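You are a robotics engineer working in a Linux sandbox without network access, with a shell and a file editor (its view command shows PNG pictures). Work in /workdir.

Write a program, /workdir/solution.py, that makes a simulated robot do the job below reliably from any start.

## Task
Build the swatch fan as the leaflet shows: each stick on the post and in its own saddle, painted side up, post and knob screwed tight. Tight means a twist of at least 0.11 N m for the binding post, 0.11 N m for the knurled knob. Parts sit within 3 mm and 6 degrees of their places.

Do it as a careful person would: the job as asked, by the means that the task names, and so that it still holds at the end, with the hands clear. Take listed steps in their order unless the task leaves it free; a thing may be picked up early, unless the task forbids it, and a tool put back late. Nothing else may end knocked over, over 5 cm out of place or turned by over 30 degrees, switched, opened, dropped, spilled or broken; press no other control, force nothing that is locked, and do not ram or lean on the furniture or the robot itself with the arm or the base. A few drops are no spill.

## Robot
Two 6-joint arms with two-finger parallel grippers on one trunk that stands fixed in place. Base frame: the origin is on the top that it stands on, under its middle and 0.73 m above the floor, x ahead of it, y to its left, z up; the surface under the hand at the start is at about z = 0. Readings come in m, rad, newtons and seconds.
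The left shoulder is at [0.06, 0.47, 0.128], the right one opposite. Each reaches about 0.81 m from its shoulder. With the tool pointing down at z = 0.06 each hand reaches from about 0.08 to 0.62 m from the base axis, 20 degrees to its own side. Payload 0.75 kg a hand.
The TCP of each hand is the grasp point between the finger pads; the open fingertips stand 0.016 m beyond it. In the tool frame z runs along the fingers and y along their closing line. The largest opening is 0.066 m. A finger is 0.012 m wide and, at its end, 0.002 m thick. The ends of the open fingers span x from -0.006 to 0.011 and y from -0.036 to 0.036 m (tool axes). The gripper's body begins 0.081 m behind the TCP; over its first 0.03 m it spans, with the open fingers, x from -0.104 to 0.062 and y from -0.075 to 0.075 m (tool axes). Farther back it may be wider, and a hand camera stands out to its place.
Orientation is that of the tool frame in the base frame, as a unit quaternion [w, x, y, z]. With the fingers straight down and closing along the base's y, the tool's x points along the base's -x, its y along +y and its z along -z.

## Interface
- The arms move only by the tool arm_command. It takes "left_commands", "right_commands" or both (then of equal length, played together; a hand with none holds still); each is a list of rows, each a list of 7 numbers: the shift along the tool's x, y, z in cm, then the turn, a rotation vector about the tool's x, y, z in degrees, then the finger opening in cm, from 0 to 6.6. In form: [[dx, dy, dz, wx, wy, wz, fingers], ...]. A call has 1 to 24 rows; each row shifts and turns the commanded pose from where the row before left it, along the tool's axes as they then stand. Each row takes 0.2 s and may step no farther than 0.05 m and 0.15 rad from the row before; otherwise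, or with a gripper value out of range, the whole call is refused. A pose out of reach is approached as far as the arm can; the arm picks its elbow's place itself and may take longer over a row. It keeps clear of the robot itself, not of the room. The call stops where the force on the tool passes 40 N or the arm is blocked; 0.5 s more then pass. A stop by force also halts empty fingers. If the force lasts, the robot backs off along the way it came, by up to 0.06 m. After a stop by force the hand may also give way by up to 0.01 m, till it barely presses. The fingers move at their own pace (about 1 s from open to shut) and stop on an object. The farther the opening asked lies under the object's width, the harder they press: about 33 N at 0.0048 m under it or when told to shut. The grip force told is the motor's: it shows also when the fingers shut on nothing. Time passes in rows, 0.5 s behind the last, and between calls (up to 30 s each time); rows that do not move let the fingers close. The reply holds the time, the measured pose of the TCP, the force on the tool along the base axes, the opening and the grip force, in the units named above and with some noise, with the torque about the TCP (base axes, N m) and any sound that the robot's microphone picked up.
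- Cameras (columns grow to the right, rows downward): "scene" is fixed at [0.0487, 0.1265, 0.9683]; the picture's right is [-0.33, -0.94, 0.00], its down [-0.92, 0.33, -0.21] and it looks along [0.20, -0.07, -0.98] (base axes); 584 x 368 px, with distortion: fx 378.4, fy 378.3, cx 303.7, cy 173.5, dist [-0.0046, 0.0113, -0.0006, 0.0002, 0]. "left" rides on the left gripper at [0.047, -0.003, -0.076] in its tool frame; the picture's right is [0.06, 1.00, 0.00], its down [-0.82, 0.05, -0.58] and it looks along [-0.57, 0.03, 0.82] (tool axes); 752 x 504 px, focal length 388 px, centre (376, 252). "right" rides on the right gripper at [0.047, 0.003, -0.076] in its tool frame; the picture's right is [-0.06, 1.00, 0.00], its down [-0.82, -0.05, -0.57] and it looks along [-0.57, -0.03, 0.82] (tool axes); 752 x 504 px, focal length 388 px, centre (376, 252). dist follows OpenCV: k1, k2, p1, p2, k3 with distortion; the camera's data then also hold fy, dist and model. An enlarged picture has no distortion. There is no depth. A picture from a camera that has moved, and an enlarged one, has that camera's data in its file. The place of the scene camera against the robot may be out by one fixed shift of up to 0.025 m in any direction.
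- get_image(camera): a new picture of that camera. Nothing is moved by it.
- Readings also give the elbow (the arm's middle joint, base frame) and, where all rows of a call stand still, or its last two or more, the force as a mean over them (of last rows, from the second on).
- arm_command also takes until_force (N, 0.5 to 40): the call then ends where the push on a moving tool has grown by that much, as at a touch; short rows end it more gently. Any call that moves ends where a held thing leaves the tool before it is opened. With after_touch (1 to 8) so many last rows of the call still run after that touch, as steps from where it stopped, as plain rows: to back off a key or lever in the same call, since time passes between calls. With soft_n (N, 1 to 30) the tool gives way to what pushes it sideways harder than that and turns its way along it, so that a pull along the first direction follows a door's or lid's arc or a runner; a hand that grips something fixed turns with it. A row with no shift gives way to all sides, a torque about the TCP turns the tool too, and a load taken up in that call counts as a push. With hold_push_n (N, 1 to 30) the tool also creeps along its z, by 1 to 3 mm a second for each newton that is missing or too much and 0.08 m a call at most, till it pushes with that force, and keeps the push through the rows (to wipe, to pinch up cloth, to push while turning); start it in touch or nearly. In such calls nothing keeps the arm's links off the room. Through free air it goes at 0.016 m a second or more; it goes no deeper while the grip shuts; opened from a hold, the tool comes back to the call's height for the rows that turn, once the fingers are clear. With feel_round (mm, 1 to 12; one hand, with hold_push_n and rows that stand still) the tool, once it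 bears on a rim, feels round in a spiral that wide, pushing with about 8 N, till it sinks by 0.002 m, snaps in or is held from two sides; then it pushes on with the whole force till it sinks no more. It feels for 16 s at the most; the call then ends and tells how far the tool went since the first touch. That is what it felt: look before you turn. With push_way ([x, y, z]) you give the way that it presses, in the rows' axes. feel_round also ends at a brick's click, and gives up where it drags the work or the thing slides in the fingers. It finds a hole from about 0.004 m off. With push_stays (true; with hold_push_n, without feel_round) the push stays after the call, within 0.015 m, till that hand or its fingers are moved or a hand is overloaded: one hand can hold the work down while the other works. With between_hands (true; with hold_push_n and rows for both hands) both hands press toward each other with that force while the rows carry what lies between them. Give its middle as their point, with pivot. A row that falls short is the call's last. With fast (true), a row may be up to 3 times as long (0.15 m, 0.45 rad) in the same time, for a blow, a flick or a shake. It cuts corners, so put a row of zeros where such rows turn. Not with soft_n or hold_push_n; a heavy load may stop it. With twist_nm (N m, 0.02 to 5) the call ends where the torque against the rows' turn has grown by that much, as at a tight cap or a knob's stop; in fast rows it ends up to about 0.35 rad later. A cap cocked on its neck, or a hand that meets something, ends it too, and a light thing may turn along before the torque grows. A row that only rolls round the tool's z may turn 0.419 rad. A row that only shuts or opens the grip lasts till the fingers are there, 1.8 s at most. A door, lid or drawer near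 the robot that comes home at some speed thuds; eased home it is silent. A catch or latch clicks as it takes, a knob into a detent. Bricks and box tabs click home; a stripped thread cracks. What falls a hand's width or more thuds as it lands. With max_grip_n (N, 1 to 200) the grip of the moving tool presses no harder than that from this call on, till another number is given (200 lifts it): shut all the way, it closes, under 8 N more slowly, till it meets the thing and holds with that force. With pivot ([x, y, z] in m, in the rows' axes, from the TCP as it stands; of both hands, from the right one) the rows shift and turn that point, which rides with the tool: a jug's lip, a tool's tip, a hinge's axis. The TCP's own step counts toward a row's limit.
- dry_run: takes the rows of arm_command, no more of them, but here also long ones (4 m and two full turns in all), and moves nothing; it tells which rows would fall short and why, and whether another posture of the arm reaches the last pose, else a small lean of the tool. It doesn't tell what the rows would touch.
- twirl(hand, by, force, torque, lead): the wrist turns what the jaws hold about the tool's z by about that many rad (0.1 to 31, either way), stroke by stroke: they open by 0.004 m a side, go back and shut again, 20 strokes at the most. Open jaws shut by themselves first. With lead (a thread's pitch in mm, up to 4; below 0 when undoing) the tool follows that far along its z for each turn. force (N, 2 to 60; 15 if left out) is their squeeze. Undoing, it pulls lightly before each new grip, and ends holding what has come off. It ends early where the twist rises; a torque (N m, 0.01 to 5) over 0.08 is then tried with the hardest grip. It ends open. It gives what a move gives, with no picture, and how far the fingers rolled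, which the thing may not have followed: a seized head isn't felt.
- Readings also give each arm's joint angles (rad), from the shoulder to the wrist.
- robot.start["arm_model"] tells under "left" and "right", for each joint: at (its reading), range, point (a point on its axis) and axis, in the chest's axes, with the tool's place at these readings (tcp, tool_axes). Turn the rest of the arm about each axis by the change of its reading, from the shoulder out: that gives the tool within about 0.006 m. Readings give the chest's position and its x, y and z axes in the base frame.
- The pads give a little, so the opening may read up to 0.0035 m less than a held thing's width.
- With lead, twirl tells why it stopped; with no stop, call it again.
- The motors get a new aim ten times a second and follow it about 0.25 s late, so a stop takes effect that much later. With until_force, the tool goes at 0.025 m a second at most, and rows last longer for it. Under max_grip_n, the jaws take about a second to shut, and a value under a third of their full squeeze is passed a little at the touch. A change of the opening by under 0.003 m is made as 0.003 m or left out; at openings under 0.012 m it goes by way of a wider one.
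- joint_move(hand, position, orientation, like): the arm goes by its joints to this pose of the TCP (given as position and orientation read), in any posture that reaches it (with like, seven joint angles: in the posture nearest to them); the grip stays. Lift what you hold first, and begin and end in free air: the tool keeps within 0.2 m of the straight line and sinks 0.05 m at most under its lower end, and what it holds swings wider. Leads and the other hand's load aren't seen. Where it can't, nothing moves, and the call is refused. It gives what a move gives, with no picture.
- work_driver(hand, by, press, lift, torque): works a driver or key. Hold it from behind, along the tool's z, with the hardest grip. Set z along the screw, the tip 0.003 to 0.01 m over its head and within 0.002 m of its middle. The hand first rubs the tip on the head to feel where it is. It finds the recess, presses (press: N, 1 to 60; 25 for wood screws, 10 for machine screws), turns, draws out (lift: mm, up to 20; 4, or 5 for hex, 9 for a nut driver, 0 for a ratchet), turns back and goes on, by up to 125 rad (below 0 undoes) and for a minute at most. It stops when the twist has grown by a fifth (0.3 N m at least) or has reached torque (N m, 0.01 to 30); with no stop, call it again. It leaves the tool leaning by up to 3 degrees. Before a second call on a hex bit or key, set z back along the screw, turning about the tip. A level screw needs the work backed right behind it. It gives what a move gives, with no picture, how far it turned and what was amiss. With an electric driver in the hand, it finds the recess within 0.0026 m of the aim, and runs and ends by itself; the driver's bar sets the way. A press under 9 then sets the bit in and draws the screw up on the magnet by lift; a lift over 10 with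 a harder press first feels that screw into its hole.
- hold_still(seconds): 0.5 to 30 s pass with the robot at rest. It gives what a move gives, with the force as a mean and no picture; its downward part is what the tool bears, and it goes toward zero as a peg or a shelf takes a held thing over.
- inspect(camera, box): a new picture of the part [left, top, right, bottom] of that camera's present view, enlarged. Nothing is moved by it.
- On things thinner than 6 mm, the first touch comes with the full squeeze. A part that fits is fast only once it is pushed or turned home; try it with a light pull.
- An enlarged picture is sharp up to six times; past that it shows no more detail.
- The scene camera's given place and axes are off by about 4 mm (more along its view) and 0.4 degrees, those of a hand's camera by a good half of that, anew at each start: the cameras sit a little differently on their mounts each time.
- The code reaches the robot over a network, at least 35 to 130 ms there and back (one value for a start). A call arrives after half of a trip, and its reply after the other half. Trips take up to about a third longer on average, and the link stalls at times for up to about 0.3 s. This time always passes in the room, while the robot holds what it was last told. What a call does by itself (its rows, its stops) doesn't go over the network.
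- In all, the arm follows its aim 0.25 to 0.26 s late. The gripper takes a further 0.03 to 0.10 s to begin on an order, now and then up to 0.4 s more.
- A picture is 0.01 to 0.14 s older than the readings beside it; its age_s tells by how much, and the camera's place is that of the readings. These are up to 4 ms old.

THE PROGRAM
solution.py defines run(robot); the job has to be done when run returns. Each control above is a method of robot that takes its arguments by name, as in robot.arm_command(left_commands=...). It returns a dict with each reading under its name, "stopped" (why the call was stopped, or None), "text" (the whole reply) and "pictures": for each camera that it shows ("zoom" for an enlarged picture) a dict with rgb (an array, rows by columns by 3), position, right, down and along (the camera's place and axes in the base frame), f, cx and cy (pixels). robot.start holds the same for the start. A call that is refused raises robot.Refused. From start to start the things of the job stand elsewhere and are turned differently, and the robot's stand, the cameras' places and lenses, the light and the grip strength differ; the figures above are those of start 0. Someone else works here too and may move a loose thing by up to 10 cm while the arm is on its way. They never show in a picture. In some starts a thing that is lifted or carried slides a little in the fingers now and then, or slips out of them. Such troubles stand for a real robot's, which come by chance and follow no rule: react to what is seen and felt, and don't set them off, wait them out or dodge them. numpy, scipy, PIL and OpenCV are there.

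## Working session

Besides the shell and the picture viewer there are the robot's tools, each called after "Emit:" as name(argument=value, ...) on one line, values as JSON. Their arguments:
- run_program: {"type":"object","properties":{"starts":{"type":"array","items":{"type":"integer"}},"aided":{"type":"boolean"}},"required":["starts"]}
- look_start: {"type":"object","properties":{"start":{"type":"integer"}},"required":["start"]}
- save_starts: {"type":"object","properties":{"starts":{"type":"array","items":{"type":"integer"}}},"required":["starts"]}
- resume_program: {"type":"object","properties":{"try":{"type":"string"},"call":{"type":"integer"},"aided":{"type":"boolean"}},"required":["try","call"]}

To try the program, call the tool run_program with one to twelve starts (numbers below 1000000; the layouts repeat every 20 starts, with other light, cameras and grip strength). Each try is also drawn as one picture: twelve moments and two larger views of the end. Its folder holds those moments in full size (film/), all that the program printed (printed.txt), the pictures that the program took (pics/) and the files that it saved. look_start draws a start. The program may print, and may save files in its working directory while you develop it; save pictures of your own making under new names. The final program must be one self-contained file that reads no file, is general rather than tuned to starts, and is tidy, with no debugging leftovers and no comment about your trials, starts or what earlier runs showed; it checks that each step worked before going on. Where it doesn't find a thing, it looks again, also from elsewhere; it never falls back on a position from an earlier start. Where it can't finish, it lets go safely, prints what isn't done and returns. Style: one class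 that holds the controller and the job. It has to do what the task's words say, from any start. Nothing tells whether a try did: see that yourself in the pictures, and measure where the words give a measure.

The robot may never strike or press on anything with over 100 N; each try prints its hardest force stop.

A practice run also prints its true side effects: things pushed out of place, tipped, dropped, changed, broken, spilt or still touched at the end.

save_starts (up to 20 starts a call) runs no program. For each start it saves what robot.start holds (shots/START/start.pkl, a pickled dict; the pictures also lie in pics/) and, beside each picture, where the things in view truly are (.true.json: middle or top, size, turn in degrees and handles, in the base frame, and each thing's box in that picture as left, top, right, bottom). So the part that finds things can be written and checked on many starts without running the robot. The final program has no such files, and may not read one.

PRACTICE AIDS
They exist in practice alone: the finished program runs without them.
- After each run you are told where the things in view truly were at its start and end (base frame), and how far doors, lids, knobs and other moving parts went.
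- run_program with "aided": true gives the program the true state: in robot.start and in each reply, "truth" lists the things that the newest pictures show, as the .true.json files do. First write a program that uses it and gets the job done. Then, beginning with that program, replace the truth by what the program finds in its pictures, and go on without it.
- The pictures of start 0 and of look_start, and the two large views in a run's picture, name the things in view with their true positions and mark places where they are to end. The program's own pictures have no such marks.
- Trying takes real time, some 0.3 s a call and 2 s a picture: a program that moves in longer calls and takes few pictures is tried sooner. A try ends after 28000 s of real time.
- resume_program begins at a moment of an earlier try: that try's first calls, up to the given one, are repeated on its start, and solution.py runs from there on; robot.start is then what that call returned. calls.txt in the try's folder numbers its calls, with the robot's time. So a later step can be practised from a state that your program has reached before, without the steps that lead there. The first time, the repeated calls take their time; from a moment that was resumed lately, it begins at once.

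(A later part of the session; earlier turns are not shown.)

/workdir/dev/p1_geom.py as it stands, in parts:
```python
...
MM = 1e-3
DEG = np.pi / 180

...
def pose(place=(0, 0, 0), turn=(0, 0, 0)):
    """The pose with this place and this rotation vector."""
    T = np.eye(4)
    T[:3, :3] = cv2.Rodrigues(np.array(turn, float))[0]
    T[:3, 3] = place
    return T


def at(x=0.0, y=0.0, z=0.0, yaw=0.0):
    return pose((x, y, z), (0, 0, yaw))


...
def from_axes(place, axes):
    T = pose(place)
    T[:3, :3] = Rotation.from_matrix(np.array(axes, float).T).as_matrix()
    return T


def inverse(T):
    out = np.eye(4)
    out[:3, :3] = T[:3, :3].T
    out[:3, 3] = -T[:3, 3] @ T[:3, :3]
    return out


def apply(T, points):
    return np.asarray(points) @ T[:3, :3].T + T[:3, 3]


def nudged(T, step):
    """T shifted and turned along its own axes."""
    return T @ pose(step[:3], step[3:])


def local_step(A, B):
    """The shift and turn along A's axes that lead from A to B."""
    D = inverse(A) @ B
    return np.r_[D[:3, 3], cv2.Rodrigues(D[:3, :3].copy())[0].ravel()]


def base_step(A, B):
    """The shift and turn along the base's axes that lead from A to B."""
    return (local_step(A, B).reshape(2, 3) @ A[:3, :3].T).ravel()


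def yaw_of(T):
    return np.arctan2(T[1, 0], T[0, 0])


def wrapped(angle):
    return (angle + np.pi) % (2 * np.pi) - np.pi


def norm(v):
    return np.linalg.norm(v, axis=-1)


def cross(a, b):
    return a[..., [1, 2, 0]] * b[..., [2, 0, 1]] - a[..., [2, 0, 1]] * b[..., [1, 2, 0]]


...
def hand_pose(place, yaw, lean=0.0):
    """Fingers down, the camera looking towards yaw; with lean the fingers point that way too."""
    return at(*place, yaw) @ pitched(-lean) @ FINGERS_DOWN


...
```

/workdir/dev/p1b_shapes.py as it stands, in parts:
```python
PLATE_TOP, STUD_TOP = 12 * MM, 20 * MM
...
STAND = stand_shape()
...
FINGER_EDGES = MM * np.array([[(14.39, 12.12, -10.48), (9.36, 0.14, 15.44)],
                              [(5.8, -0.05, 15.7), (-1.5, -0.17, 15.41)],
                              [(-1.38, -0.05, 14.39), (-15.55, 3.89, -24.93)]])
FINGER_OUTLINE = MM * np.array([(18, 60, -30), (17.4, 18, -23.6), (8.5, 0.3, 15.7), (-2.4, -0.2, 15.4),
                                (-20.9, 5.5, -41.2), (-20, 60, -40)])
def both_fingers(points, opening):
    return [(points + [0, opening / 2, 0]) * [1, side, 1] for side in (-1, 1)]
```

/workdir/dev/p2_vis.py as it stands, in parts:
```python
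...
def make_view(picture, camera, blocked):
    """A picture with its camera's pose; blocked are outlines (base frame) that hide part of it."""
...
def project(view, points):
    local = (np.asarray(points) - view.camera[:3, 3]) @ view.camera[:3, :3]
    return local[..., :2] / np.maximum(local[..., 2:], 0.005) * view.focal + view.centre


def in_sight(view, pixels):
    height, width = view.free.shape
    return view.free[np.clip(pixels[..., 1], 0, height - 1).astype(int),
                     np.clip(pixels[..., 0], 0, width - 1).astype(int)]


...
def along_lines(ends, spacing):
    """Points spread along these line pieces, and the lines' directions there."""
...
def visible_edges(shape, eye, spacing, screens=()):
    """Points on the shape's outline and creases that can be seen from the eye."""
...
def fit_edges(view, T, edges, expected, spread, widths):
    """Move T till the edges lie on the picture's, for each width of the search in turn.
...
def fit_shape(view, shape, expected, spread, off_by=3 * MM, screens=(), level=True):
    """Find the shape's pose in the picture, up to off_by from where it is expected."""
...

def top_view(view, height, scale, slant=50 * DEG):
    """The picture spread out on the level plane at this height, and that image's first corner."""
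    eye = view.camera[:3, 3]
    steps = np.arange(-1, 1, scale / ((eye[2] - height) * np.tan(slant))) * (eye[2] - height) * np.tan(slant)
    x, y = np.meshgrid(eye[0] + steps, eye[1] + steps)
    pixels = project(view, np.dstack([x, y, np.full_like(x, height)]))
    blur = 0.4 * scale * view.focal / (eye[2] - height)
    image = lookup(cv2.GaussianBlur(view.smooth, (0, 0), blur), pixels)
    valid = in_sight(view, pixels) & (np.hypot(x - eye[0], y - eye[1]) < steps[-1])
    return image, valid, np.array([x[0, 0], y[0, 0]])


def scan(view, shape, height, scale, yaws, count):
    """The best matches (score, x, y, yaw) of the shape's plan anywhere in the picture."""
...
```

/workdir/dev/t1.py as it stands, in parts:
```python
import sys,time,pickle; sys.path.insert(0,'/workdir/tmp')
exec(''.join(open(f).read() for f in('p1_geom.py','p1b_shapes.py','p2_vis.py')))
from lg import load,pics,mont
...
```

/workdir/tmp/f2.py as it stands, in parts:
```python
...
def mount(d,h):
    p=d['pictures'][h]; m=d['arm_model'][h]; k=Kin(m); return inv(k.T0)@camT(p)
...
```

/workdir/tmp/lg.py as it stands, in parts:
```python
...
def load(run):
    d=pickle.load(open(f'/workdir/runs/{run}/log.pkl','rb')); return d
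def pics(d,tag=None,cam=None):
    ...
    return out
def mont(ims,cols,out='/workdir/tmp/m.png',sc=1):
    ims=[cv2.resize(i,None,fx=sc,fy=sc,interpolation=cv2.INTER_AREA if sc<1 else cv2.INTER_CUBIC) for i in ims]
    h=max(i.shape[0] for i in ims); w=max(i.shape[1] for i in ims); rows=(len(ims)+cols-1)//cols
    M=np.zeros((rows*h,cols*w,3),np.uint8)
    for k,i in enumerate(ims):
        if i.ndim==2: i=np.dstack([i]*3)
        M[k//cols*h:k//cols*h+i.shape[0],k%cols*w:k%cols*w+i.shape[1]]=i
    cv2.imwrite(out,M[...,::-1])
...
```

```bash
cd /workdir/dev; cat > p3_arm.py <<'E'


# ------------------------------------------------------------------ the arms

JOINTS = [0, 1, 3, 4, 5, 6]                                    # the third reading is no joint
FRICTION = 1e-3 * np.array([4.4, 10.5, 7.5, 2.5, 2.4, 6.2])    # rad that a joint trails its aim
SOFTNESS = 1e-3 * np.array([0, 2.55, 2.55, 12, 6, 0])          # rad that it gives for each N m
# How large the faults of the readings may be: each joint's zero and its bending under weight,
# the place of the arm's foot, and the place of the tool on the wrist.
FAULT_SIZES = np.r_[[0.04] * 6, 1e-6, [0.01] * 4, 1e-6, [2 * MM] * 3, [0.006] * 3, [2 * MM] * 3, [0.01] * 3]


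def make_arm(name, start):
    model, picture = start["arm_model"][name], start["pictures"][name]
    chest = from_axes(start["chest position"], start["chest axes"])
    axes = np.array(model["axis"])[JOINTS] @ chest[:3, :3].T
    tool = chest @ from_axes(model["tcp"], model["tool_axes"])
    camera = from_axes(picture["position"], [picture[k] for k in ("right", "down", "along")])
    zero = np.array(model["at"])[JOINTS]
    return SimpleNamespace(name=name, side=1 if name == "left" else -1, zero=zero, tool=tool,
                           axes=axes / norm(axes)[:, None], points=apply(chest, model["point"])[JOINTS],
                           limits=np.array(model["range"])[JOINTS], mount=inverse(tool) @ camera,
                           faults=np.zeros(len(FAULT_SIZES)), q=zero, aim=zero, jaws=OPEN, opening=OPEN, squeeze=0.0)


def chain(arm, q):
    """The tool's pose as the robot reckons it, its Jacobian, and gravity's torque at each joint."""
    T, axes, points = np.eye(4), np.zeros((6, 3)), np.zeros((6, 3))
    for k in range(6):
        axes[k], points[k] = T[:3, :3] @ arm.axes[k], apply(T, arm.points[k])
        joint = pose(turn=arm.axes[k] * (q[k] - arm.zero[k]))
        joint[:3, 3] = arm.points[k] - joint[:3, :3] @ arm.points[k]
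        T = T @ joint
    T = T @ arm.tool
    centres = np.array([(points[1] + 2 * points[2]) / 3, (points[2] + points[4]) / 2, apply(T, (-0.01, 0, -0.11))])
    borne = np.array([0.8, 0.75, 0.85]) * (np.arange(6)[:, None] <= [1, 2, 5])
    moments = borne @ centres - borne.sum(1)[:, None] * points
    torque = 9.81 * (axes[:, 1] * moments[:, 0] - axes[:, 0] * moments[:, 1])
    return T, np.vstack([cross(axes, T[:3, 3] - points).T, axes.T]), torque


def true_pose(arm, q, faults=None):
    """Where the tool really is when the joints read q."""
    zero, bend, foot, wrist = np.split(arm.faults if faults is None else faults, 4)
    return nudged(nudged(np.eye(4), foot) @ chain(arm, q + zero + bend * chain(arm, q)[2])[0], wrist)


def posture_for(arm, T, near=None):
    """The joint readings that put the tool at T, or None where the arm cannot do that with ease."""
    q = near
    if q is None:
        def bearing(v):
            return np.arctan2(v[1], v[0])
        swing = bearing(arm.tool[:3, 3] - arm.points[0]) - bearing(T[:3, 3] - 0.2 * T[:3, 2] - arm.points[0])
        q = np.array([arm.zero[0] + wrapped(swing), 0.3, 1.3, 0, 1.5, 0])
        q[5] = -yaw_of(inverse(chain(arm, q)[0]) @ T)
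    for _ in range(25):
        miss, jacobian = base_step(true_pose(arm, q), T), chain(arm, q)[1]
        if abs(miss).max() < 3e-5:
            q = np.r_[q[:5], wrapped(q[5])]
            inside = (q > arm.limits[:, 0] + 0.02).all() and (q < arm.limits[:, 1] - 0.02).all()
            return q if inside and q[2] > STRAIGHTEST_ELBOW else None
        step = np.linalg.solve(jacobian.T @ jacobian + 1e-6 * np.eye(6), jacobian.T @ miss)
        q = q + step * min(1, 0.4 / abs(step).max())
    return None


def rows_between(arm, aims, pace):
    """Rows that take the command through these joint aims, at most pace metres at a time."""
    rows = []
    for first, last in zip(aims, aims[1:]):
        count = 1
        while True:
            poses = [chain(arm, q)[0] for q in np.linspace(first, last, count + 1)]
            steps = np.array([local_step(A, B) for A, B in zip(poses, poses[1:])])
            excess = max(norm(steps[:, :3]).max() / pace, norm(steps[:, 3:]).max() / 0.14)
            if excess <= 1:
                break
            count = int(np.ceil(count * excess))
        rows += [[*(step[:3] * 100), *(step[3:] / DEG), arm.jaws * 100] for step in steps]
    return [[float(number) for number in row] for row in rows]
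E
sed -i 's/^DEG = np.pi \/ 180/DEG = np.pi \/ 180\nOPEN = 66 * MM\nSTRAIGHTEST_ELBOW = 33 * DEG/' p1_geom.py
python - <<'E'
s=open('p1_geom.py').read()
s=s.replace('''    D = inverse(A) @ B
    return np.r_[D[:3, 3], cv2.Rodrigues(D[:3, :3].copy())[0].ravel()]
''','''    D = inverse(A) @ B
    sine = np.array([D[2, 1] - D[1, 2], D[0, 2] - D[2, 0], D[1, 0] - D[0, 1]]) / 2
    angle = np.arctan2(norm(sine), (np.trace(D) - 2) / 2)
    return np.r_[D[:3, 3], sine * angle / max(norm(sine), 1e-12)]
''')
open('p1_geom.py','w').write(s)
s=open('p2_vis.py').read()
s=s.replace('''def top_view(''','''def hunt_shape(view, shape, guess):
    """Fit the shape where the camera's own pose is in doubt, by trying tilts round the guess."""
    def attempt(T):
        return fit_shape(view, shape, T, [30 * MM] * 3 + [10 * DEG] * 3, 20 * MM, level=False)

    best = attempt(guess)
    for _ in range(4):
        other = max((attempt(nudged(best.T, np.r_[0, 0, 0, 6 * DEG * axis])) for axis in [*np.eye(3), *-np.eye(3)]),
                    key=lambda fit: fit.score)
        if other.score < best.score + 0.01:
            break
        best = other
    return best


def top_view(''')
open('p2_vis.py','w').write(s)
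E
cat > p4_job.py <<'E'


class SwatchFan:
    """Controls both arms and builds the fan."""

    def __init__(self, robot):
        self.robot = robot
        self.arms = [make_arm(name, robot.start) for name in ("left", "right")]
        self.stand = None
        self.note(robot.start)

    # -------------------------------------------------------------- readings and moves

    def note(self, reply):
        """Take in a reply's readings; the fine reading of the pose sharpens those of the joints."""
        for arm in self.arms:
            q = np.array(reply[arm.name + "_joint angles"])[JOINTS]
            w, x, y, z = reply[arm.name + "_orientation"]
            read = pose(reply[arm.name + "_position"], Rotation.from_quat([x, y, z, w]).as_rotvec())
            T, jacobian, _ = chain(arm, q)
            weighted = jacobian.T * np.repeat([36, 1], 3)
            arm.q = q + np.linalg.solve(weighted @ jacobian + np.eye(6), weighted @ base_step(T, read))
            arm.hand = true_pose(arm, arm.q)
            arm.opening, arm.squeeze = reply[arm.name + "_opening"], reply[arm.name + "_finger_force"]
        return reply

    def send(self, arm, rows, **options):
        """Play the rows; tells why the robot stopped short of their end, or None."""
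        for first in range(0, len(rows), 24):
            reply = self.note(self.robot.arm_command(**{arm.name + "_commands": rows[first:first + 24]}, **options))
            if reply["stopped"]:
                arm.aim = self.aim_for(arm, arm.q)
                return reply["stopped"]
        return None

    @staticmethod
    def aim_for(arm, q, way=0):
        """The joint aim that brings the arm to rest at q when its joints come from this way."""
        return q + FRICTION * way - SOFTNESS * chain(arm, q)[2]

    def reset_aim(self, arm):
        """Tell the robot outright what it should aim at, so that rows start from a known pose."""
        arm.aim = self.aim_for(arm, arm.q)
        T = chain(arm, arm.aim)[0]
        x, y, z, w = Rotation.from_matrix(T[:3, :3]).as_quat().tolist()
        self.note(self.robot.joint_move(hand=arm.name, position=T[:3, 3].tolist(), orientation=[w, x, y, z],
                                        like=np.insert(arm.q, 2, 0).tolist()))

    def drive(self, arm, postures, pace=0.04, **options):
        """Move the joints through these postures, making up for their friction and sag."""
        aims = [arm.aim] + [self.aim_for(arm, q, np.clip((q - before) / 0.002, -1, 1))
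                            for before, q in zip([arm.q, *postures], postures)]
        arm.aim = aims[-1]
        return self.send(arm, rows_between(arm, aims, pace), **options)

    def line(self, arm, T, pace=0.01, **options):
        """Move the tool to T along a straight line."""
        step, start = base_step(arm.hand, T), arm.hand
        count = int(max(norm(step[:3]) / pace, norm(step[3:]) / 0.1)) + 1
        postures = [arm.q]
        for share in np.arange(1, count + 1) / count:
            between = pose(start[:3, 3] + share * step[:3], share * step[3:]) @ pose(-start[:3, 3]) @ start
            postures.append(posture_for(arm, between, postures[-1]))
            if postures[-1] is None:
                raise RuntimeError(f"the {arm.name} arm cannot reach along a line")
        return self.drive(arm, postures[1:], **options)

    def jaws(self, arm, opening, **options):
        arm.jaws = opening
        return self.send(arm, [[0] * 6 + [opening * 100]], **options)

    def look(self, arm):
        picture = self.robot.get_image(camera=arm.name)["pictures"][arm.name]
        return self.view_of(arm, picture, arm.q, arm.opening)

    @staticmethod
    def view_of(arm, picture, q, opening):
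        hand = true_pose(arm, q)
        view = make_view(picture, hand @ arm.mount, [apply(hand, o) for o in both_fingers(FINGER_OUTLINE, opening)])
        view.source = picture, q, opening
        return view

    def park(self, arm):
        self.drive(arm, [posture_for(arm, hand_pose((0.22, 0.42 * arm.side, 0.3), 0))])

    # -------------------------------------------------------------- calibration

    def survey_poses(self, arm):
        """Poses high over the table from which the hand's camera sees it all between them."""
        plan = [(0.25, 0.16, -90), (0.2, 0.3, -90), (0.28, 0.04, -90), (0.16, 0.2, 0), (0.3, 0.24, 0),
                (0.2, 0.2, -150), (0.2, 0.14, 60)]
        poses = [hand_pose((x, y * arm.side, 0.3), yaw * DEG * arm.side, -20 * DEG) for x, y, yaw in plan]
        return [q for q in (posture_for(arm, T) for T in poses) if q is not None]

    def find_mount(self, arm, views):
        """Find where the camera really sits on the hand, from the fingers' edges in its pictures."""
        found = []
        for picture, _, opening in (view.source for view in views):
            edges = along_lines(np.concatenate(both_fingers(FINGER_EDGES, opening)), 0.7 * MM)
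            view = make_view(picture, np.eye(4), [])
            view.smooth = np.minimum(view.smooth, 1.05 * view.smooth.max())
            fit = fit_edges(view, inverse(arm.mount), edges, inverse(arm.mount), [2.5 * MM] * 3 + [0.15 * DEG] * 3,
                            (12, 8, 5, 3, 2, 1.5, 1, 0.7))
            found.append(local_step(arm.mount, inverse(fit.T)))
        arm.mount = nudged(arm.mount, np.median(found, 0))

    def learn_faults(self, sightings):
        """Fit both arms' faults and the stand's place to where the cameras have seen the stand."""
        size = len(FAULT_SIZES)

        def misses(x):
            out = [x[:-3]]
            for arm, q, seen in sightings:
                faults = FAULT_SIZES * x[:size] if arm is self.arms[0] else FAULT_SIZES * x[size:-3]
                miss = local_step(at(x[-3], x[-2], 0, x[-1]), true_pose(arm, q, faults) @ arm.mount @ seen)
                miss = miss / np.repeat([0.5 * MM, 0.15 * DEG], 3) / max(1, norm(seen[:3, 3]) / 0.2) ** 1.5
                out.append(miss / (1 + miss @ miss / 50) ** 0.25)
            return np.concatenate(out)

        guess = np.r_[np.concatenate([arm.faults / FAULT_SIZES for arm in self.arms]),
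                      self.stand[:2, 3], yaw_of(self.stand)]
        x = least_squares(misses, guess, x_scale=np.r_[np.ones(2 * size), 0.01, 0.01, 0.02], ftol=1e-3, max_nfev=12).x
        self.stand = at(x[-3], x[-2], 0, x[-1])
        for arm, faults in zip(self.arms, np.split(x[:-3], 2)):
            arm.faults = FAULT_SIZES * faults
            arm.hand = true_pose(arm, arm.q)

    def stand_poses(self, arm):
        """Postures that look at the stand from all the sides that the arm reaches."""
        middle = apply(self.stand, (0.03, 0, 0.02))
        plan = [(-60, 0.2, 0, 0), (-120, 0.16, 10, -8), (-85, 0.14, 22, 6), (-35, 0.14, -12, -8), (0, 0.17, 5, 10),
                (30, 0.14, 15, -6), (65, 0.15, -15, 5), (100, 0.14, -20, -5), (125, 0.15, -5, 0)]
        postures = []
        for yaw, height, lean, roll in plan:
            T = hand_pose((0, 0, height), yaw * DEG * arm.side, lean * DEG) @ pose(turn=(roll * DEG, 0, 0))
            camera = T @ arm.mount
            sight = camera[:3, :3] @ (0, 0.08, 1)
            T[:3, 3] += middle - camera[:3, 3] - sight * (middle[2] - camera[2, 3]) / sight[2]
            postures.append(posture_for(arm, T))
        return [q for q in postures if q is not None]

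    def calibrate(self):
        """Survey the table, find the stand, and learn from it how far the arms' readings are out."""
        for arm in self.arms:
            self.reset_aim(arm)
            self.park(arm)
        sightings, self.survey = [], []
        for arm in self.arms:
            views = []
            for q in self.survey_poses(arm):
                self.drive(arm, [q])
                views.append(self.look(arm))
            self.find_mount(arm, views)
            self.survey += [(arm, view.source) for view in views]
            for view in (self.view_of(arm, *view.source) for view in views):
                rough = [fit_shape(view, STAND, at(x, y, 0, yaw), [30 * MM] * 3 + [10 * DEG] * 3, 20 * MM, level=False)
                         for _, x, y, yaw in scan(view, STAND[:1], PLATE_TOP, 4 * MM, np.arange(0, 360, 6) * DEG, 4)]
                fit = hunt_shape(view, STAND, max(rough, key=lambda fit: fit.score).T) if rough else None
                print('first', arm.name, [round(r.score, 2) for r in rough], fit.score, fit.count)
                if fit and fit.score > 0.45 and fit.count > 150:
                    break
            else:
                raise RuntimeError("the stand was not found")
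            if self.stand is None:
                self.stand = at(*fit.T[:2, 3], 0, yaw_of(fit.T))
            sightings.append((arm, view.source[1], inverse(view.camera) @ fit.T))
            self.learn_faults(sightings)
            for k, q in enumerate(self.stand_poses(arm)):
                self.drive(arm, [q])
                view = self.look(arm)
                fit = fit_shape(view, STAND, self.stand, [10 * MM] * 3 + [4 * DEG] * 3, 20 * MM, level=False)
                s0 = fit.score
                if fit.score < 0.55:
                    fit = hunt_shape(view, STAND, fit.T)
                print(arm.name, k, round(s0, 2), round(fit.score, 2), fit.count, (local_step(self.stand, fit.T) / np.repeat([MM, DEG], 3)).round(1))
                if fit.score > 0.45:
                    sightings.append((arm, arm.q, inverse(view.camera) @ fit.T))
                    self.learn_faults(sightings)
            self.drive(arm, [self.survey_poses(arm)[0]])
            self.park(arm)
        self.sightings = sightings
E
cat > harness.py <<'E'


# ======================= development harness =======================
import pickle, time, base64, zlib, traceback, builtins
np.set_printoptions(precision=2, suppress=True, linewidth=200)
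class Rec:
    def __init__(s, robot):
        s.r = robot; s.start = robot.start; s.Refused = robot.Refused; s.log = []; s.tag = ''; s.truth = {}; s.job = None; s.n = 0
        s.last = robot.start; s.lines = []
    def __getattr__(s, name):
        def call(**k):
            r = getattr(s.r, name)(**k); s.n += 1
            e = {a: b for a, b in r.items() if a != 'pictures'}
            e['pictures'] = {c: dict(p, rgb=None, png=cv2.imencode('.png', p['rgb'])[1]) for c, p in r.get('pictures', {}).items()}
            if 'left_position' in r: s.last = r
            st = {a.name: dict(q=a.q, aim=a.aim, opening=a.opening, faults=a.faults, mount=a.mount) for a in s.job.arms} if s.job else None
            s.log.append(dict(name=name, args=k, reply=e, tag=s.tag, state=st, n=s.n))
            return r
        return call
    def save(s, **extra):
        st = {a: b for a, b in s.start.items()}
        pickle.dump(dict(start=st, log=s.log, **extra), open('log.pkl', 'wb'))
        open('out.txt', 'w').write('\n'.join(s.lines))
REC = None
def print(*a):
    REC.lines.append(f'[{REC.n}] ' + ' '.join(str(x) for x in a))
def state_of(job):
    return {k: v for k, v in vars(job).items() if k not in ('robot', 'survey', 'sightings')}
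def harness(robot, body, state=None):
    global REC
    REC = rec = Rec(robot); t = time.process_time(); rec.marks = {}
    if state is None: job = SwatchFan(rec)
    else:
        job = SwatchFan.__new__(SwatchFan); vars(job).update(pickle.loads(zlib.decompress(base64.b64decode(state)))); job.robot = rec
    rec.job = job
    try: body(job, rec)
    except Exception: builtins.print(traceback.format_exc()[-900:]); print(traceback.format_exc())
    finally:
        builtins.print('calls', rec.n, 'cpu', round(time.process_time() - t))
        rec.save(state=state_of(job), marks=rec.marks)
E
cat > mk.sh <<'E'
#!/bin/bash
cd /workdir/dev; cat p1_geom.py p1b_shapes.py p2_vis.py p3_arm.py p4_job.py > core.py
cat core.py harness.py $1 > ../solution.py; python -c "compile(open('/workdir/solution.py').read(),'s','exec')"
E
chmod +x mk.sh
cat > e1.py <<'E'
def body(job, rec):
    job.calibrate()
    print('stand', job.stand[:3,3]*1e3, yaw_of(job.stand)/DEG)
    for a in job.arms: print(a.name, a.faults*1e3, a.mount[:3,3]*1e3)
    for arm,q,seen in job.sightings: print(arm.name, local_step(job.stand, true_pose(arm,q)@arm.mount@seen)/np.repeat([MM,DEG],3))
def run(robot): harness(robot, body)
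E
./mk.sh e1.py; cat > t2.py <<'E'
from core import *
import pickle,time
np.set_printoptions(precision=2,suppress=True,linewidth=200)
class R: start=pickle.load(open('../shots/0/start.pkl','rb'))
j=SwatchFan(R)
for y in(-0.035,0.115):
  j.stand=at(0.245,y)
  for a in j.arms:
    t=time.time(); print(np.degrees(j.survey_poses(a)).round(0).shape, np.degrees(j.stand_poses(a)).round(0), time.time()-t)
E
python t2.py
```

```text
(6, 6) [[ 71.   6.  88.   0.  86.  11.]
 [ 46.   8.  94.   8.  68. -75.]
 [ 40. -10. 122.  23.  59. -57.]
 [ 73.  43.  42.   1. 110.  38.]
 [ 86.  19.  76.  -4.  75.  86.]
 [ 70.  44.  39.   7.  83. 136.]
 [ 63.  42.  45.  11.  75. 161.]] 0.06337428092956543
(6, 6) [[ 67.  -7. 103.   0.  84.   7.]
 [ 37.  18.  79.  11.  89. -85.]
 [ 41. -32. 140.  13.  53. -49.]
 [ 62.  17.  85.  13.  85.  26.]
 [ 87.  32.  55.  -6. 103.  86.]
 [ 91.  38.  52. -16.  93. 119.]
 [ 63.  36.  53.  15.  86. 127.]
 [ 66.  23.  77.   0.  59. 166.]] 0.07719945907592773
(6, 6) [[ 60. -20. 116.  -0.  84.   0.]
 [ 26.  -9. 114.  11.  68. -97.]
 [  9. -23. 133.  24.  72. -85.]
 [ 67.  11.  94.  -0.  89.  31.]
 [ 84.  -9. 112.  -4.  66.  85.]
 [ 87.  34.  58. -11. 100. 117.]
 [ 63.  12.  92.  10.  64. 125.]
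 [ 54.  13.  92.  15.  59. 147.]] 0.04601645469665527
(6, 6) [[ 75.  21.  66.   0.  93.  14.]
 [ 64.  -8. 119.   3.  46. -22.]] 0.11661577224731445
```

```bash
cd /workdir/dev; python - <<'E'
s=open('p3_arm.py').read()
a=s.index('        swing = bearing('); b=s.index('    for _ in range(25):')
s=s[:a]+'''        swing = bearing(T[:3, 3] - 0.2 * T[:3, 2] - arm.points[0]) - bearing(arm.points[4] - arm.points[0])
        q = np.array([arm.zero[0] + arm.axes[0, 2] * wrapped(swing), 0.3, 1.3, 0, 1.5, 0])
        q[5] = (arm.axes[5] @ arm.tool[:3, 2]) * yaw_of(inverse(chain(arm, q)[0]) @ T)
'''+s[b:]
open('p3_arm.py','w').write(s)
s=open('p4_job.py').read()
a=s.index('    def stand_poses('); b=s.index('    def calibrate(')
s=s[:a]+'''    def stand_poses(self, arm, count=9):
        """Postures, as unlike each other as can be, from which the camera looks at the stand."""
        middle = apply(self.stand, (0.03, 0, 0.02))
        choice = []
        for yaw, height, lean, roll in np.random.default_rng(0).uniform((-125, 0.13, -20, -12), (125, 0.19, 28, 12), (150, 4)):
            T = hand_pose((0, 0, height), yaw * DEG, lean * DEG) @ pose(turn=(roll * DEG, 0, 0))
            camera = T @ arm.mount
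            sight = camera[:3, :3] @ (0, 0.08, 1)
            T[:3, 3] += middle - camera[:3, 3] - sight * (middle[2] - camera[2, 3]) / sight[2]
            hand = apply(T, [(0, 0, 0), (0, 0, -0.2)])
            if norm(hand[:, :2]).min() > 0.16 and hand[:, 0].max() < middle[0] + 0.06:
                choice.append(posture_for(arm, T))
        choice = np.array([q for q in choice if q is not None]).reshape(-1, 6)
        chosen = [arm.q]
        for _ in range(min(count, len(choice))):
            unlike = norm((choice[:, None] - chosen) * [1, 1, 1, 2, 1, 0.6]).min(1)
            chosen.append(choice[unlike.argmax()])
        return sorted(chosen[1:], key=lambda q: q[5])

'''+s[b:]
open('p4_job.py','w').write(s)
E
./mk.sh e1.py; python t2.py
```

```text
(6, 6) [[   9.  -15.  119.   27.   75. -101.]
 [  55.   12.   89.    3.   74.  -50.]
 [  67.   34.   52.  -13.  104.  -45.]
 [  50.  -28.  126.    9.   65.  -31.]
 [  76.   39.   45.   -6.  113.   22.]
 [  76.    4.  104.    1.   57.   41.]
 [  65.   33.   53.   18.  102.   46.]
 [ 115.  -14.  123.  -28.   65.   86.]
 [  73.   42.   42.    3.   82.  131.]] 0.933051347732544
(6, 6) [[ -2. -60. 150.  27.  78. -89.]
 [ 32. -10. 116.  16.  68. -72.]
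 [ 59.  24.  73. -10.  91. -65.]
 [ 61. -21. 121.  -3.  71. -17.]
 [ 88. -44. 137.  -7.  68.  40.]
 [ 69.  10.  88.  13.  77.  66.]
 [140. -38. 141. -28.  83.  92.]
 [128.  10.  97. -25.  90. 105.]
 [ 72.  24.  67.  -2.  70. 148.]] 0.49431729316711426
(6, 6) [[ -22.  -12.  116.   24.   87. -129.]
 [  40.  -11.  122.    5.   59.  -68.]
 [  58.    5.   95.  -14.   87.  -50.]
 [  78.  -53.  149.   -6.   61.   32.]
 [  85.   -5.  104.   -4.   82.   71.]
 [  59.   26.   72.   18.   93.   91.]
 [ 141.  -40.  142.  -26.   83.  106.]
 [  82.   49.   33.  -12.  109.  133.]
 [  62.   12.   89.    1.   61.  162.]] 0.45323848724365234
(6, 6) [[ 46. -27. 131.  20.  57. -43.]
 [ 64.  34.  53.  -3.  92. -43.]
 [ 55.  17.  87.  16.  68. -41.]
 [ 64. -36. 140.  -2.  46. -18.]
 [ 76.   4.  98. -10.  66.   2.]
 [ 76.  46.  34.  -8. 108.   4.]
 [ 69.   8.  90.   8.  72.   7.]
 [ 75.  36.  55.   7.  81.  57.]
 [116. -13. 122. -30.  66.  74.]] 0.880657434463501
```

```bash
cd /workdir/dev; python - <<'E'
s=open('p4_job.py').read()
s=s.replace('''            if norm(hand[:, :2]).min() > 0.16 and hand[:, 0].max() < middle[0] + 0.06:''','''            if norm(hand[:, :2]).min() > 0.16 and hand[:, 0].max() < middle[0] + 0.06 and norm(T[:3, 3] - middle) < 0.26:''')
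s=s.replace('''    def jaws(self''','''    def travel(self, arm, goal):
        """Go to this posture with the tool on a straight line, turning it as the joints allow."""
        start, end = arm.hand[:3, 3], true_pose(arm, goal)[:3, 3]
        count = int(norm(end - start) / 0.1 + abs(goal - arm.q).max() / 0.8) + 1
        postures = []
        for share in np.arange(1, count) / count:
            q = arm.q + share * (goal - arm.q)
            T = true_pose(arm, q)
            T[:3, 3] = start + share * (end - start)
            straightened = posture_for(arm, T, q)
            postures.append(q if straightened is None or abs(straightened - q).max() > 1 else straightened)
        return self.drive(arm, postures + [goal])

    def jaws(self''')
s=s.replace("self.drive(arm, [posture_for(arm, hand_pose((0.22, 0.42 * arm.side, 0.3), 0))])","self.travel(arm, posture_for(arm, hand_pose((0.25, 0.42 * arm.side, 0.3), 0)))")
s=s.replace("self.drive(arm, [q])","self.travel(arm, q)").replace("self.drive(arm, [self.survey_poses(arm)[0]])","self.travel(arm, self.survey_poses(arm)[0])")
open('p4_job.py','w').write(s)
E
./mk.sh e1.py; python t2.py | tail -9
```

```text
(6, 6) [[ 64.  34.  53.  -3.  92. -43.]
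 [ 55.  17.  87.  16.  68. -41.]
 [ 63.  10.  97.   1.  58. -31.]
 [ 66.  44.  37.   4. 106. -13.]
 [ 76.   4.  98. -10.  66.   2.]
 [ 76.  46.  34.  -8. 108.   4.]
 [ 69.   8.  90.   8.  72.   7.]
 [ 71.  32.  61.   2.  86.   9.]
 [ 75.  36.  55.   7.  81.  57.]] 0.7513647079467773
```

Emit:
run_program(starts=[0,8], aided=true)

```text
start 0: the program ran to its end; ended at 127 s after 72 calls; force stops 0; side effects: none; picture: runs/010_start0/film.png
truly, at the start (base frame, m): swatch stick middle [0.25, -0.166, 0.018], turned -74.0 degrees; swatch stick middle [0.35, 0.322, 0.018], turned 83.0 degrees; swatch stick middle [0.352, -0.139, 0.018], turned -74.0 degrees; swatch stick middle [0.245, 0.333, 0.018], turned 83.0 degrees; swatch stick middle [0.181, -0.184, 0.018], turned -76.0 degrees; swatch stick middle [0.384, 0.319, 0.018], turned 84.0 degrees; swatch stick middle [0.282, -0.157, 0.018], turned -76.0 degrees; swatch stick middle [0.279, 0.329, 0.018], turned 84.0 degrees; swatch stick middle [0.216, -0.175, 0.018], turned -75.0 degrees; swatch stick middle [0.417, 0.316, 0.018], turned 85.0 degrees; swatch stick middle [0.313, 0.326, 0.018], turned 85.0 degrees; swatch stick middle [0.317, -0.148, 0.018], turned -75.0 degrees; spacer collar middle [0.435, 0.037, 0.005], turned -106.0 degrees; binding post middle [0.14, 0.286, 0.009], turned 63.0 degrees; knurled knob middle [0.415, 0.192, 0.007], turned 21.0 degrees; fan stand middle [0.275, 0.065, 0.032], turned -90.0 degrees
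truly, at the end (base frame, m): swatch stick middle [0.25, -0.166, 0.018], turned -74.0 degrees; swatch stick middle [0.35, 0.322, 0.018], turned 83.0 degrees; swatch stick middle [0.352, -0.139, 0.018], turned -74.0 degrees; swatch stick middle [0.245, 0.333, 0.018], turned 83.0 degrees; swatch stick middle [0.181, -0.184, 0.018], turned -76.0 degrees; swatch stick middle [0.384, 0.319, 0.018], turned 84.0 degrees; swatch stick middle [0.282, -0.157, 0.018], turned -76.0 degrees; swatch stick middle [0.279, 0.329, 0.018], turned 84.0 degrees; swatch stick middle [0.216, -0.175, 0.018], turned -75.0 degrees; swatch stick middle [0.417, 0.316, 0.018], turned 85.0 degrees; swatch stick middle [0.313, 0.326, 0.018], turned 85.0 degrees; swatch stick middle [0.317, -0.148, 0.018], turned -75.0 degrees; spacer collar middle [0.435, 0.037, 0.005], turned -106.0 degrees; binding post middle [0.14, 0.286, 0.009], turned 63.0 degrees; knurled knob middle [0.415, 0.192, 0.007], turned 21.0 degrees; open polish bottle middle [0.269, -0.35, 0.033], turned -78.0 degrees
calls 72 cpu 19

start 8: the program ran to its end; ended at 131 s after 73 calls; force stops 0; side effects: none; picture: runs/010_start8/film.png
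truly, at the start (base frame, m): swatch stick middle [0.192, -0.183, 0.018], turned -97.0 degrees; swatch stick middle [0.329, 0.203, 0.018], turned 84.0 degrees; swatch stick middle [0.296, -0.197, 0.018], turned -97.0 degrees; swatch stick middle [0.224, 0.212, 0.018], turned 84.0 degrees; swatch stick middle [0.121, -0.174, 0.018], turned -99.0 degrees; swatch stick middle [0.363, 0.2, 0.018], turned 85.0 degrees; swatch stick middle [0.225, -0.187, 0.018], turned -99.0 degrees; swatch stick middle [0.258, 0.209, 0.018], turned 85.0 degrees; swatch stick middle [0.156, -0.178, 0.018], turned -98.0 degrees; swatch stick middle [0.397, 0.198, 0.018], turned 86.0 degrees; swatch stick middle [0.292, 0.206, 0.018], turned 86.0 degrees; swatch stick middle [0.26, -0.192, 0.018], turned -98.0 degrees; spacer collar middle [0.468, 0.312, 0.005], turned -65.0 degrees; binding post middle [0.139, -0.023, 0.009], turned -134.0 degrees; knurled knob middle [0.356, -0.153, 0.007], turned -66.0 degrees; fan stand middle [0.275, 0.015, 0.032], turned -90.0 degrees
truly, at the end (base frame, m): swatch stick middle [0.192, -0.183, 0.018], turned -97.0 degrees; swatch stick middle [0.329, 0.203, 0.018], turned 84.0 degrees; swatch stick middle [0.296, -0.197, 0.018], turned -97.0 degrees; swatch stick middle [0.224, 0.212, 0.018], turned 84.0 degrees; swatch stick middle [0.121, -0.174, 0.018], turned -99.0 degrees; swatch stick middle [0.363, 0.2, 0.018], turned 85.0 degrees; swatch stick middle [0.225, -0.187, 0.018], turned -99.0 degrees; swatch stick middle [0.258, 0.209, 0.018], turned 85.0 degrees; swatch stick middle [0.156, -0.178, 0.018], turned -98.0 degrees; swatch stick middle [0.397, 0.198, 0.018], turned 86.0 degrees; swatch stick middle [0.292, 0.206, 0.018], turned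 86.0 degrees; swatch stick middle [0.26, -0.192, 0.018], turned -98.0 degrees; spacer collar middle [0.468, 0.312, 0.005], turned -65.0 degrees; binding post middle [0.139, -0.023, 0.009], turned -134.0 degrees; knurled knob middle [0.356, -0.153, 0.007], turned -66.0 degrees; open polish bottle middle [0.269, -0.4, 0.033], turned -78.0 degrees
calls 73 cpu 20
```

```bash
cd /workdir; cat runs/010_start0/out.txt; echo; cat runs/010_start8/out.txt
```

```text
[17] first left [np.float64(0.62), np.float64(0.35), np.float64(0.29), np.float64(0.32)] 0.6199798264931661 730
[20] left 0 0.63 0.63 845 [-0.4 -3.8 -2.1 -0.4  0.2  0.3]
[22] left 1 0.62 0.62 1018 [-1.8  0.6 -0.  -0.1 -0.  -0.2]
[24] left 2 0.62 0.62 1007 [ 2.  -2.2  0.2 -0.2 -0.7 -0.2]
[26] left 3 0.64 0.64 1054 [ 0.2 -0.2 -0.3 -0.4 -0.2 -0.1]
[28] left 4 0.63 0.63 1033 [ 0.1 -0.3 -0.5 -0.5  0.3 -0.5]
[30] left 5 0.62 0.62 1112 [-0.4  1.  -0.2  0.2  0.3 -0. ]
[32] left 6 0.65 0.65 1067 [ 0.   0.7 -1.9  0.3 -0.2 -0.1]
[34] left 7 0.6 0.6 925 [-0.8 -0.1  1.9 -0.5  0.3 -0.1]
[36] left 8 0.63 0.63 1010 [-0.3 -0.5 -0.4 -0.3  0.2 -0.1]
[52] first right [np.float64(0.62), np.float64(0.17), np.float64(0.2), np.float64(0.18)] 0.6220612920624178 636
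[54] right 0 0.66 0.66 843 [-5.5  4.6  0.9 -0.5  0.3  0.7]
[56] right 1 0.64 0.64 1036 [ 1.2 -1.2  4.2 -0.3  0.1  0.2]
[58] right 2 0.66 0.66 1104 [ 1.  -1.1 -0.5 -0.2 -0.3  0.1]
[60] right 3 0.64 0.64 941 [-0.1  0.2  0.2  0.1  0.1 -0.1]
[62] right 4 0.67 0.67 834 [ 0.2  0.2 -2.   0.2 -0.2 -0. ]
[64] right 5 0.65 0.65 1235 [-0.4  0.7 -0.9  0.6 -0.1  0.4]
[66] right 6 0.67 0.67 934 [ 1.7 -0.9 -0.5 -0.1  0.  -0.2]
[68] right 7 0.66 0.66 1091 [-0.7 -0.6  0.9 -0.4  0.4 -0.1]
[70] right 8 0.68 0.68 1170 [-0.8  0.2 -0.1  0.2  0.1  0.1]
[72] stand [247.73  67.64   0.  ] 0.8554243815627065
[72] left [-23.37  11.33 -28.78   8.48  36.5  -23.37  -0.    -0.06   4.71  -6.34   7.49  -0.     0.02   0.51   0.72   0.66   0.22   0.7    1.05   0.77  -1.69   2.89   1.29   1.46] [ 48.94  -2.55 -74.5 ]
[72] right [-14.63 -13.28   2.38  73.21 -34.74 -35.84   0.     0.82  -0.36  -2.22   0.73  -0.    -0.02  -0.51   0.18   2.93   5.28  -0.7    0.72  -0.37  -1.18  -1.85   1.36  -2.24] [ 46.96   2.78 -76.94]
[72] left [-0.13  0.42  1.03  0.19  0.18  0.29]
[72] left [ 0.33 -0.17  0.15  0.06  0.17  0.22]
[72] left [-0.4   0.59  0.7   0.25  0.1   0.17]
[72] left [ 0.1  -0.3  -0.67  0.15 -0.25  0.04]
[72] left [-0.06 -0.42 -0.1  -0.18 -0.2   0.04]
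[72] left [ 0.38 -0.56 -0.52 -0.17 -0.03 -0.35]
[72] left [0.2  0.36 0.01 0.04 0.08 0.01]
[72] left [ 0.34  0.04 -1.39  0.19 -0.28 -0.06]
[72] left [-0.41  0.16  1.08 -0.13  0.06 -0.05]
[72] left [-0.13 -0.34 -0.3  -0.23  0.15 -0.05]
[72] right [ 0.23  0.58 -1.02  0.31  0.12 -0.27]
[72] right [-0.73  1.    0.06  0.08 -0.11 -0.17]
[72] right [-0.47 -0.34  0.52 -0.33  0.16  0.04]
[72] right [ 0.5  -0.76 -0.26 -0.19 -0.19  0.02]
[72] right [-0.07  0.16  0.52 -0.05  0.   -0.15]
[72] right [ 0.19  0.59 -0.83  0.11 -0.28 -0.05]
[72] right [-0.07  0.55 -0.7   0.5  -0.14  0.32]
[72] right [ 1.05  0.04 -0.09 -0.04 -0.16 -0.09]
[72] right [ 0.16 -0.47  0.63 -0.26  0.19 -0.13]
[72] right [-0.41  0.08 -0.09  0.13  0.04  0.09]
[17] first left [np.float64(0.58), np.float64(0.58), np.float64(0.23), np.float64(0.2)] 0.574860564746401 737
[20] left 0 0.59 0.59 839 [-2.3 -6.7 -0.3 -0.6  0.9  0.6]
[22] left 1 0.61 0.61 1090 [-1.2  1.3  0.2 -0.  -0.2 -0.1]
[24] left 2 0.58 0.58 884 [ 0.4  0.5  2.2  0.1 -0.1 -0. ]
[26] left 3 0.59 0.59 1121 [-0.7  0.3  0.7  0.1 -0.   0.2]
[28] left 4 0.61 0.61 1076 [ 1.6  0.1 -0.6 -0.1 -0.2 -0. ]
[30] left 5 0.59 0.59 1112 [ 1.2 -0.1 -0.8 -0.4 -0.1 -0.2]
[32] left 6 0.61 0.61 1207 [-0.5 -0.5 -0.7 -0.1  0.2  0. ]
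[34] left 7 0.59 0.59 1214 [ 0.   0.2  0.6  0.3 -0.1 -0.3]
[36] left 8 0.58 0.58 1035 [-0.5 -1.   0.4 -0.9  0.3 -0.2]
[52] first right [np.float64(0.63), np.float64(0.62), np.float64(0.47), np.float64(0.33)] 0.630541212675271 688
[54] right 0 0.64 0.64 1066 [-5.8  3.9  1.4  0.4  0.  -0.3]
[56] right 1 0.66 0.66 849 [ 1.1  1.1  1.5 -0.   0.4 -0.2]
[58] right 2 0.64 0.64 898 [-0.3 -0.5  1.2  0.   0.2 -0.1]
[60] right 3 0.65 0.65 817 [ 1.   1.   0.6  0.1 -0.1 -0.1]
[62] right 4 0.67 0.67 842 [ 1.6 -0.8 -1.2 -0.1 -0.2 -0.1]
[64] right 5 0.66 0.66 1230 [-0.8 -1.  -0.8  0.2  0.   0.2]
[66] right 6 0.67 0.67 1069 [ 0.3 -0.7 -0.5  0.1 -0.   0.1]
[68] right 7 0.66 0.66 1174 [-0.2  0.1 -0.3 -0.2  0.4  0.3]
[70] right 8 0.65 0.65 1100 [-0.2  0.5  1.1  0.6  0.5  0.3]
[73] stand [242.27  13.2    0.  ] 0.3357242018963017
[73] left [ 13.94  11.47 -13.84 -50.78  28.37 -20.69  -0.    -0.1    0.62  -5.98   7.63  -0.     0.08  -1.42   0.37   3.84   0.16  -1.41   0.51  -0.58  -0.65   2.45   0.14   1.29] [ 45.79  -0.1  -72.14]
[73] right [  42.15   13.3   -17.48 -129.22    5.37  -42.04   -0.      0.31    4.65   -2.95    4.03   -0.     -0.08    1.42    0.16   -4.95   -6.38    1.41    0.69    0.09   -1.03   -0.53    1.36   -2.63] [ 48.54   5.81 -78.06]
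[73] left [ 0.62 -0.37 -0.17 -0.06  0.25  0.12]
[73] left [ 0.44 -1.05 -0.56 -0.04  0.15  0.11]
[73] left [-0.15  0.53  0.23 -0.01  0.01  0.01]
[73] left [-0.34  0.49  1.28  0.22  0.08  0.09]
[73] left [-0.76  0.23  0.63  0.15 -0.01  0.21]
[73] left [ 0.36  0.09 -0.21  0.06 -0.09  0.04]
[73] left [ 0.71 -0.1  -0.56 -0.22 -0.1  -0.1 ]
[73] left [-0.39 -0.23 -0.7  -0.1   0.06  0.09]
[73] left [ 0.14  0.35  0.14  0.35 -0.21 -0.18]
[73] left [-0.17 -0.33  0.17 -0.58  0.21 -0.16]
[73] right [ 0.61  0.77  0.79  0.07  0.54 -0.3 ]
[73] right [ 0.24 -0.22  0.19 -0.15 -0.13 -0.05]
[73] right [-0.52  0.26  0.06 -0.14  0.16 -0.11]
[73] right [-0.78 -0.33  0.98 -0.16  0.22 -0.15]
[73] right [-0.22  0.74  0.23 -0.14 -0.02 -0.16]
[73] right [ 0.66  0.02 -0.66 -0.1  -0.19 -0.13]
[73] right [-0.02 -0.13 -0.28  0.23 -0.05  0.05]
[73] right [ 0.33 -0.31 -0.48  0.18 -0.2  -0.11]
[73] right [-0.01 -0.11 -0.35 -0.06  0.04  0.19]
[73] right [-0.04  0.1   0.67  0.27  0.24  0.2 ]
```

```bash
cd /workdir/dev; cat > st.py <<'E'
"""st.py run [mark] -> prints STATE line"""
import sys,pickle,zlib,base64
d=pickle.load(open(f'/workdir/runs/{sys.argv[1]}/log.pkl','rb'))
if len(sys.argv)>2: n,s=d['marks'][sys.argv[2]]
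else: n,s=len(d['log']),pickle.dumps(d['state'])
sys.stderr.write(f'call {n}\n')
print('STATE =',repr(base64.b64encode(zlib.compress(s)).decode()))
E
cat > mk.sh <<'E'
#!/bin/bash
cd /workdir/dev; cat p1_geom.py p1b_shapes.py p2_vis.py p3_arm.py p4_job.py > core.py
(cat core.py harness.py; if [ -n "$2" ]; then python st.py $2 $3; else echo "STATE = None"; fi; cat $1) > ../solution.py; python -c "compile(open('/workdir/solution.py').read(),'s','exec')"
E
cat >> harness.py <<'E'
def zoom(job, arm, X, half):
    hand = true_pose(arm, arm.q); v = SimpleNamespace(camera=hand @ arm.mount, focal=387.9, centre=np.array([376, 252.]))
    u, w = project(v, X); hv = half * 504 / 752; u = np.clip(u, half, 752 - half); w = np.clip(w, hv, 504 - hv)
    p = job.robot.inspect(camera=arm.name, box=[int(u - half), int(w - hv), int(u + half), int(w + hv)])['pictures']['zoom']
    return job.view_of(arm, p, arm.q, arm.opening)
def aim_at(arm, X, yaw, lean, dist, row=0.0, roll=0):
    T = hand_pose((0, 0, 0), yaw * DEG, lean * DEG) @ pose(turn=(roll * DEG, 0, 0)); C = T @ arm.mount
    s = C[:3, :3] @ (0, row, 1); T[:3, 3] += np.array(X) - C[:3, 3] - s / norm(s) * dist
    return T
E
cat > e2.py <<'E'
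def body(job, rec):
    L,R=job.arms; W=job.stand@inverse(at(0.245,0.065))
    def up(arm):
        T=arm.hand.copy(); T[2,3]=0.16; job.line(arm,T)
    def shots(arm,tag,X,views,half):
        X=apply(W,X)
        for yaw,lean,dist,row in views:
            T=aim_at(arm,X,yaw,lean,dist,row); H=T.copy(); H[2,3]=max(0.16,T[2,3]); q=posture_for(arm,H)
            if q is None or posture_for(arm,T) is None: print('no',tag,yaw); continue
            job.travel(arm,q); job.line(arm,T); job.jaws(arm,OPEN); rec.tag=tag; job.look(arm); zoom(job,arm,X,half); rec.tag=''; up(arm)
    shots(L,'post',(0.14,0.286,0.009),[(-27,-20,0.16,-0.25),(-117,-20,0.16,-0.25),(-117,15,0.2,0),(20,10,0.2,0)],120)
    shots(L,'stick',(0.279,0.329,0.018),[(84,0,0.17,-0.1),(0,-25,0.17,-0.3),(0,20,0.22,0),(-96,0,0.2,0)],200)
    shots(L,'knob',(0.415,0.192,0.007),[(-130,-10,0.15,-0.3),(0,15,0.2,0)],70)
    shots(L,'collar',(0.435,0.037,0.005),[(-30,0,0.17,-0.1),(0,15,0.2,0)],70)
def run(robot): harness(robot, body, STATE)
E
./mk.sh e2.py 010_start0; tail -3 ../runs/010_start0/calls.txt
```

```text
70 119.6 s get_image
71 123.8 s arm_command
72 126.9 s arm_commandcall 72
```

Emit:
resume_program(try="010_start0", call=72, aided=true)

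```text
start 0: the program ran to its end; ended at 227 s after 72 calls; force stops 0; side effects: none; picture: runs/011_start0/film.png
truly, at the start (base frame, m): swatch stick middle [0.25, -0.166, 0.018], turned -74.0 degrees; swatch stick middle [0.35, 0.322, 0.018], turned 83.0 degrees; swatch stick middle [0.352, -0.139, 0.018], turned -74.0 degrees; swatch stick middle [0.245, 0.333, 0.018], turned 83.0 degrees; swatch stick middle [0.181, -0.184, 0.018], turned -76.0 degrees; swatch stick middle [0.384, 0.319, 0.018], turned 84.0 degrees; swatch stick middle [0.282, -0.157, 0.018], turned -76.0 degrees; swatch stick middle [0.279, 0.329, 0.018], turned 84.0 degrees; swatch stick middle [0.216, -0.175, 0.018], turned -75.0 degrees; swatch stick middle [0.417, 0.316, 0.018], turned 85.0 degrees; swatch stick middle [0.313, 0.326, 0.018], turned 85.0 degrees; swatch stick middle [0.317, -0.148, 0.018], turned -75.0 degrees; spacer collar middle [0.435, 0.037, 0.005], turned -106.0 degrees; binding post middle [0.14, 0.286, 0.009], turned 63.0 degrees; knurled knob middle [0.415, 0.192, 0.007], turned 21.0 degrees; fan stand middle [0.275, 0.065, 0.032], turned -90.0 degrees
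truly, at the end (base frame, m): swatch stick middle [0.25, -0.166, 0.018], turned -74.0 degrees; swatch stick middle [0.35, 0.322, 0.018], turned 83.0 degrees; swatch stick middle [0.352, -0.139, 0.018], turned -74.0 degrees; swatch stick middle [0.245, 0.333, 0.018], turned 83.0 degrees; swatch stick middle [0.181, -0.184, 0.018], turned -76.0 degrees; swatch stick middle [0.384, 0.319, 0.018], turned 84.0 degrees; swatch stick middle [0.282, -0.157, 0.018], turned -76.0 degrees; swatch stick middle [0.279, 0.329, 0.018], turned 84.0 degrees; swatch stick middle [0.216, -0.175, 0.018], turned -75.0 degrees; swatch stick middle [0.417, 0.316, 0.018], turned 85.0 degrees; swatch stick middle [0.313, 0.326, 0.018], turned 85.0 degrees; swatch stick middle [0.317, -0.148, 0.018], turned -75.0 degrees; spacer collar middle [0.435, 0.037, 0.005], turned -106.0 degrees; binding post middle [0.14, 0.286, 0.009], turned 63.0 degrees; knurled knob middle [0.415, 0.192, 0.007], turned 21.0 degrees; fan stand middle [0.275, 0.065, 0.032], turned -90.0 degrees
calls 72 cpu 2
```

```bash
cd /workdir/dev; cat > dl.py <<'E'
from core import *
import pickle,sys,time
np.set_printoptions(precision=2,suppress=True,linewidth=200)
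U=np.repeat([MM,DEG],3)
def load(run): return pickle.load(open(f'/workdir/runs/{run}/log.pkl','rb'))
def views(d,tag=None,final=True,name=None):
    out=[]; arms={a.name:a for a in d['state']['arms']}; truth=None
    for e in d['log']:
        for c,p in e['reply']['pictures'].items():
            if (tag is None or e['tag']==tag or (callable(tag) and tag(e['tag']))) and e['args'].get('camera') in arms and name in(None,e['name']):
                p=dict(p,rgb=cv2.imdecode(p['png'],1)); h=e['args']['camera']; st=e['state'][h]
                v=SwatchFan.view_of(arms[h],p,st['q'],st['opening']); v.e=e; v.arm=arms[h]; v.hand=true_pose(arms[h],st['q']); v.n=e['n']; out.append(v)
    return out
def mont(ims,cols,sc=1,out='/workdir/tmp/m.png'):
    ims=[cv2.resize(i,None,fx=sc,fy=sc,interpolation=cv2.INTER_AREA if sc<1 else cv2.INTER_CUBIC) if sc!=1 else i for i in ims]
    h=max(i.shape[0] for i in ims); w=max(i.shape[1] for i in ims); rows=(len(ims)+cols-1)//cols
    M=np.zeros((rows*h,cols*w,3),np.uint8)
    for k,i in enumerate(ims):
        if i.ndim==2: i=np.dstack([i]*3)
        M[k//cols*h:k//cols*h+i.shape[0],k%cols*w:k%cols*w+i.shape[1]]=i
    cv2.imwrite(out,M[...,::-1])
def draw(v,items,sc=1,gamma=1,crop=None,text=None):
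    im=cv2.resize((255*(v.rgb/255.)**gamma).astype(np.uint8),None,fx=sc,fy=sc,interpolation=cv2.INTER_CUBIC); allp=[]
    for (shape,T),col in zip(items,[(255,0,0),(0,200,0),(0,80,255),(255,0,255)]*9):
        pp=norm(T[:3,3]-v.camera[:3,3])/v.focal
        P=apply(T,visible_edges(shape,apply(inverse(T),v.camera[:3,3]),pp*3/sc)[0]); uv=project(v,P); uv=uv[in_sight(v,uv)]; uv=((uv+.5)*sc).astype(int); im[uv[:,1],uv[:,0]]=col; allp.append(uv)
    if crop:
        uv=allp[0] if len(allp[0]) else np.array([[376,252]]); c=(uv.min(0)+uv.max(0))//2; w,h=crop; x=int(np.clip(c[0]-w//2,0,max(0,im.shape[1]-w))); y=int(np.clip(c[1]-h//2,0,max(0,im.shape[0]-h))); im=im[y:y+h,x:x+w].copy()
    if text: cv2.putText(im,str(text),(4,14),0,.5,(255,0,0),1)
    return im
def truth(d):
    out={}
    for t in d['start'].get('truth',[]): out.setdefault(t['name'],[]).append(t)
    return out
E
cat > t3.py <<'E'
from dl import *
d=load('011_start0')
V=views(d,name='inspect'); print([v.e['tag'] for v in V])
mont([v.rgb for v in V],3,0.66)
E
cat ../runs/011_start0/out.txt; python t3.py
```

```text
['post', 'post', 'post', 'post', 'stick', 'stick', 'stick', 'stick', 'knob', 'knob', 'collar', 'collar']
```

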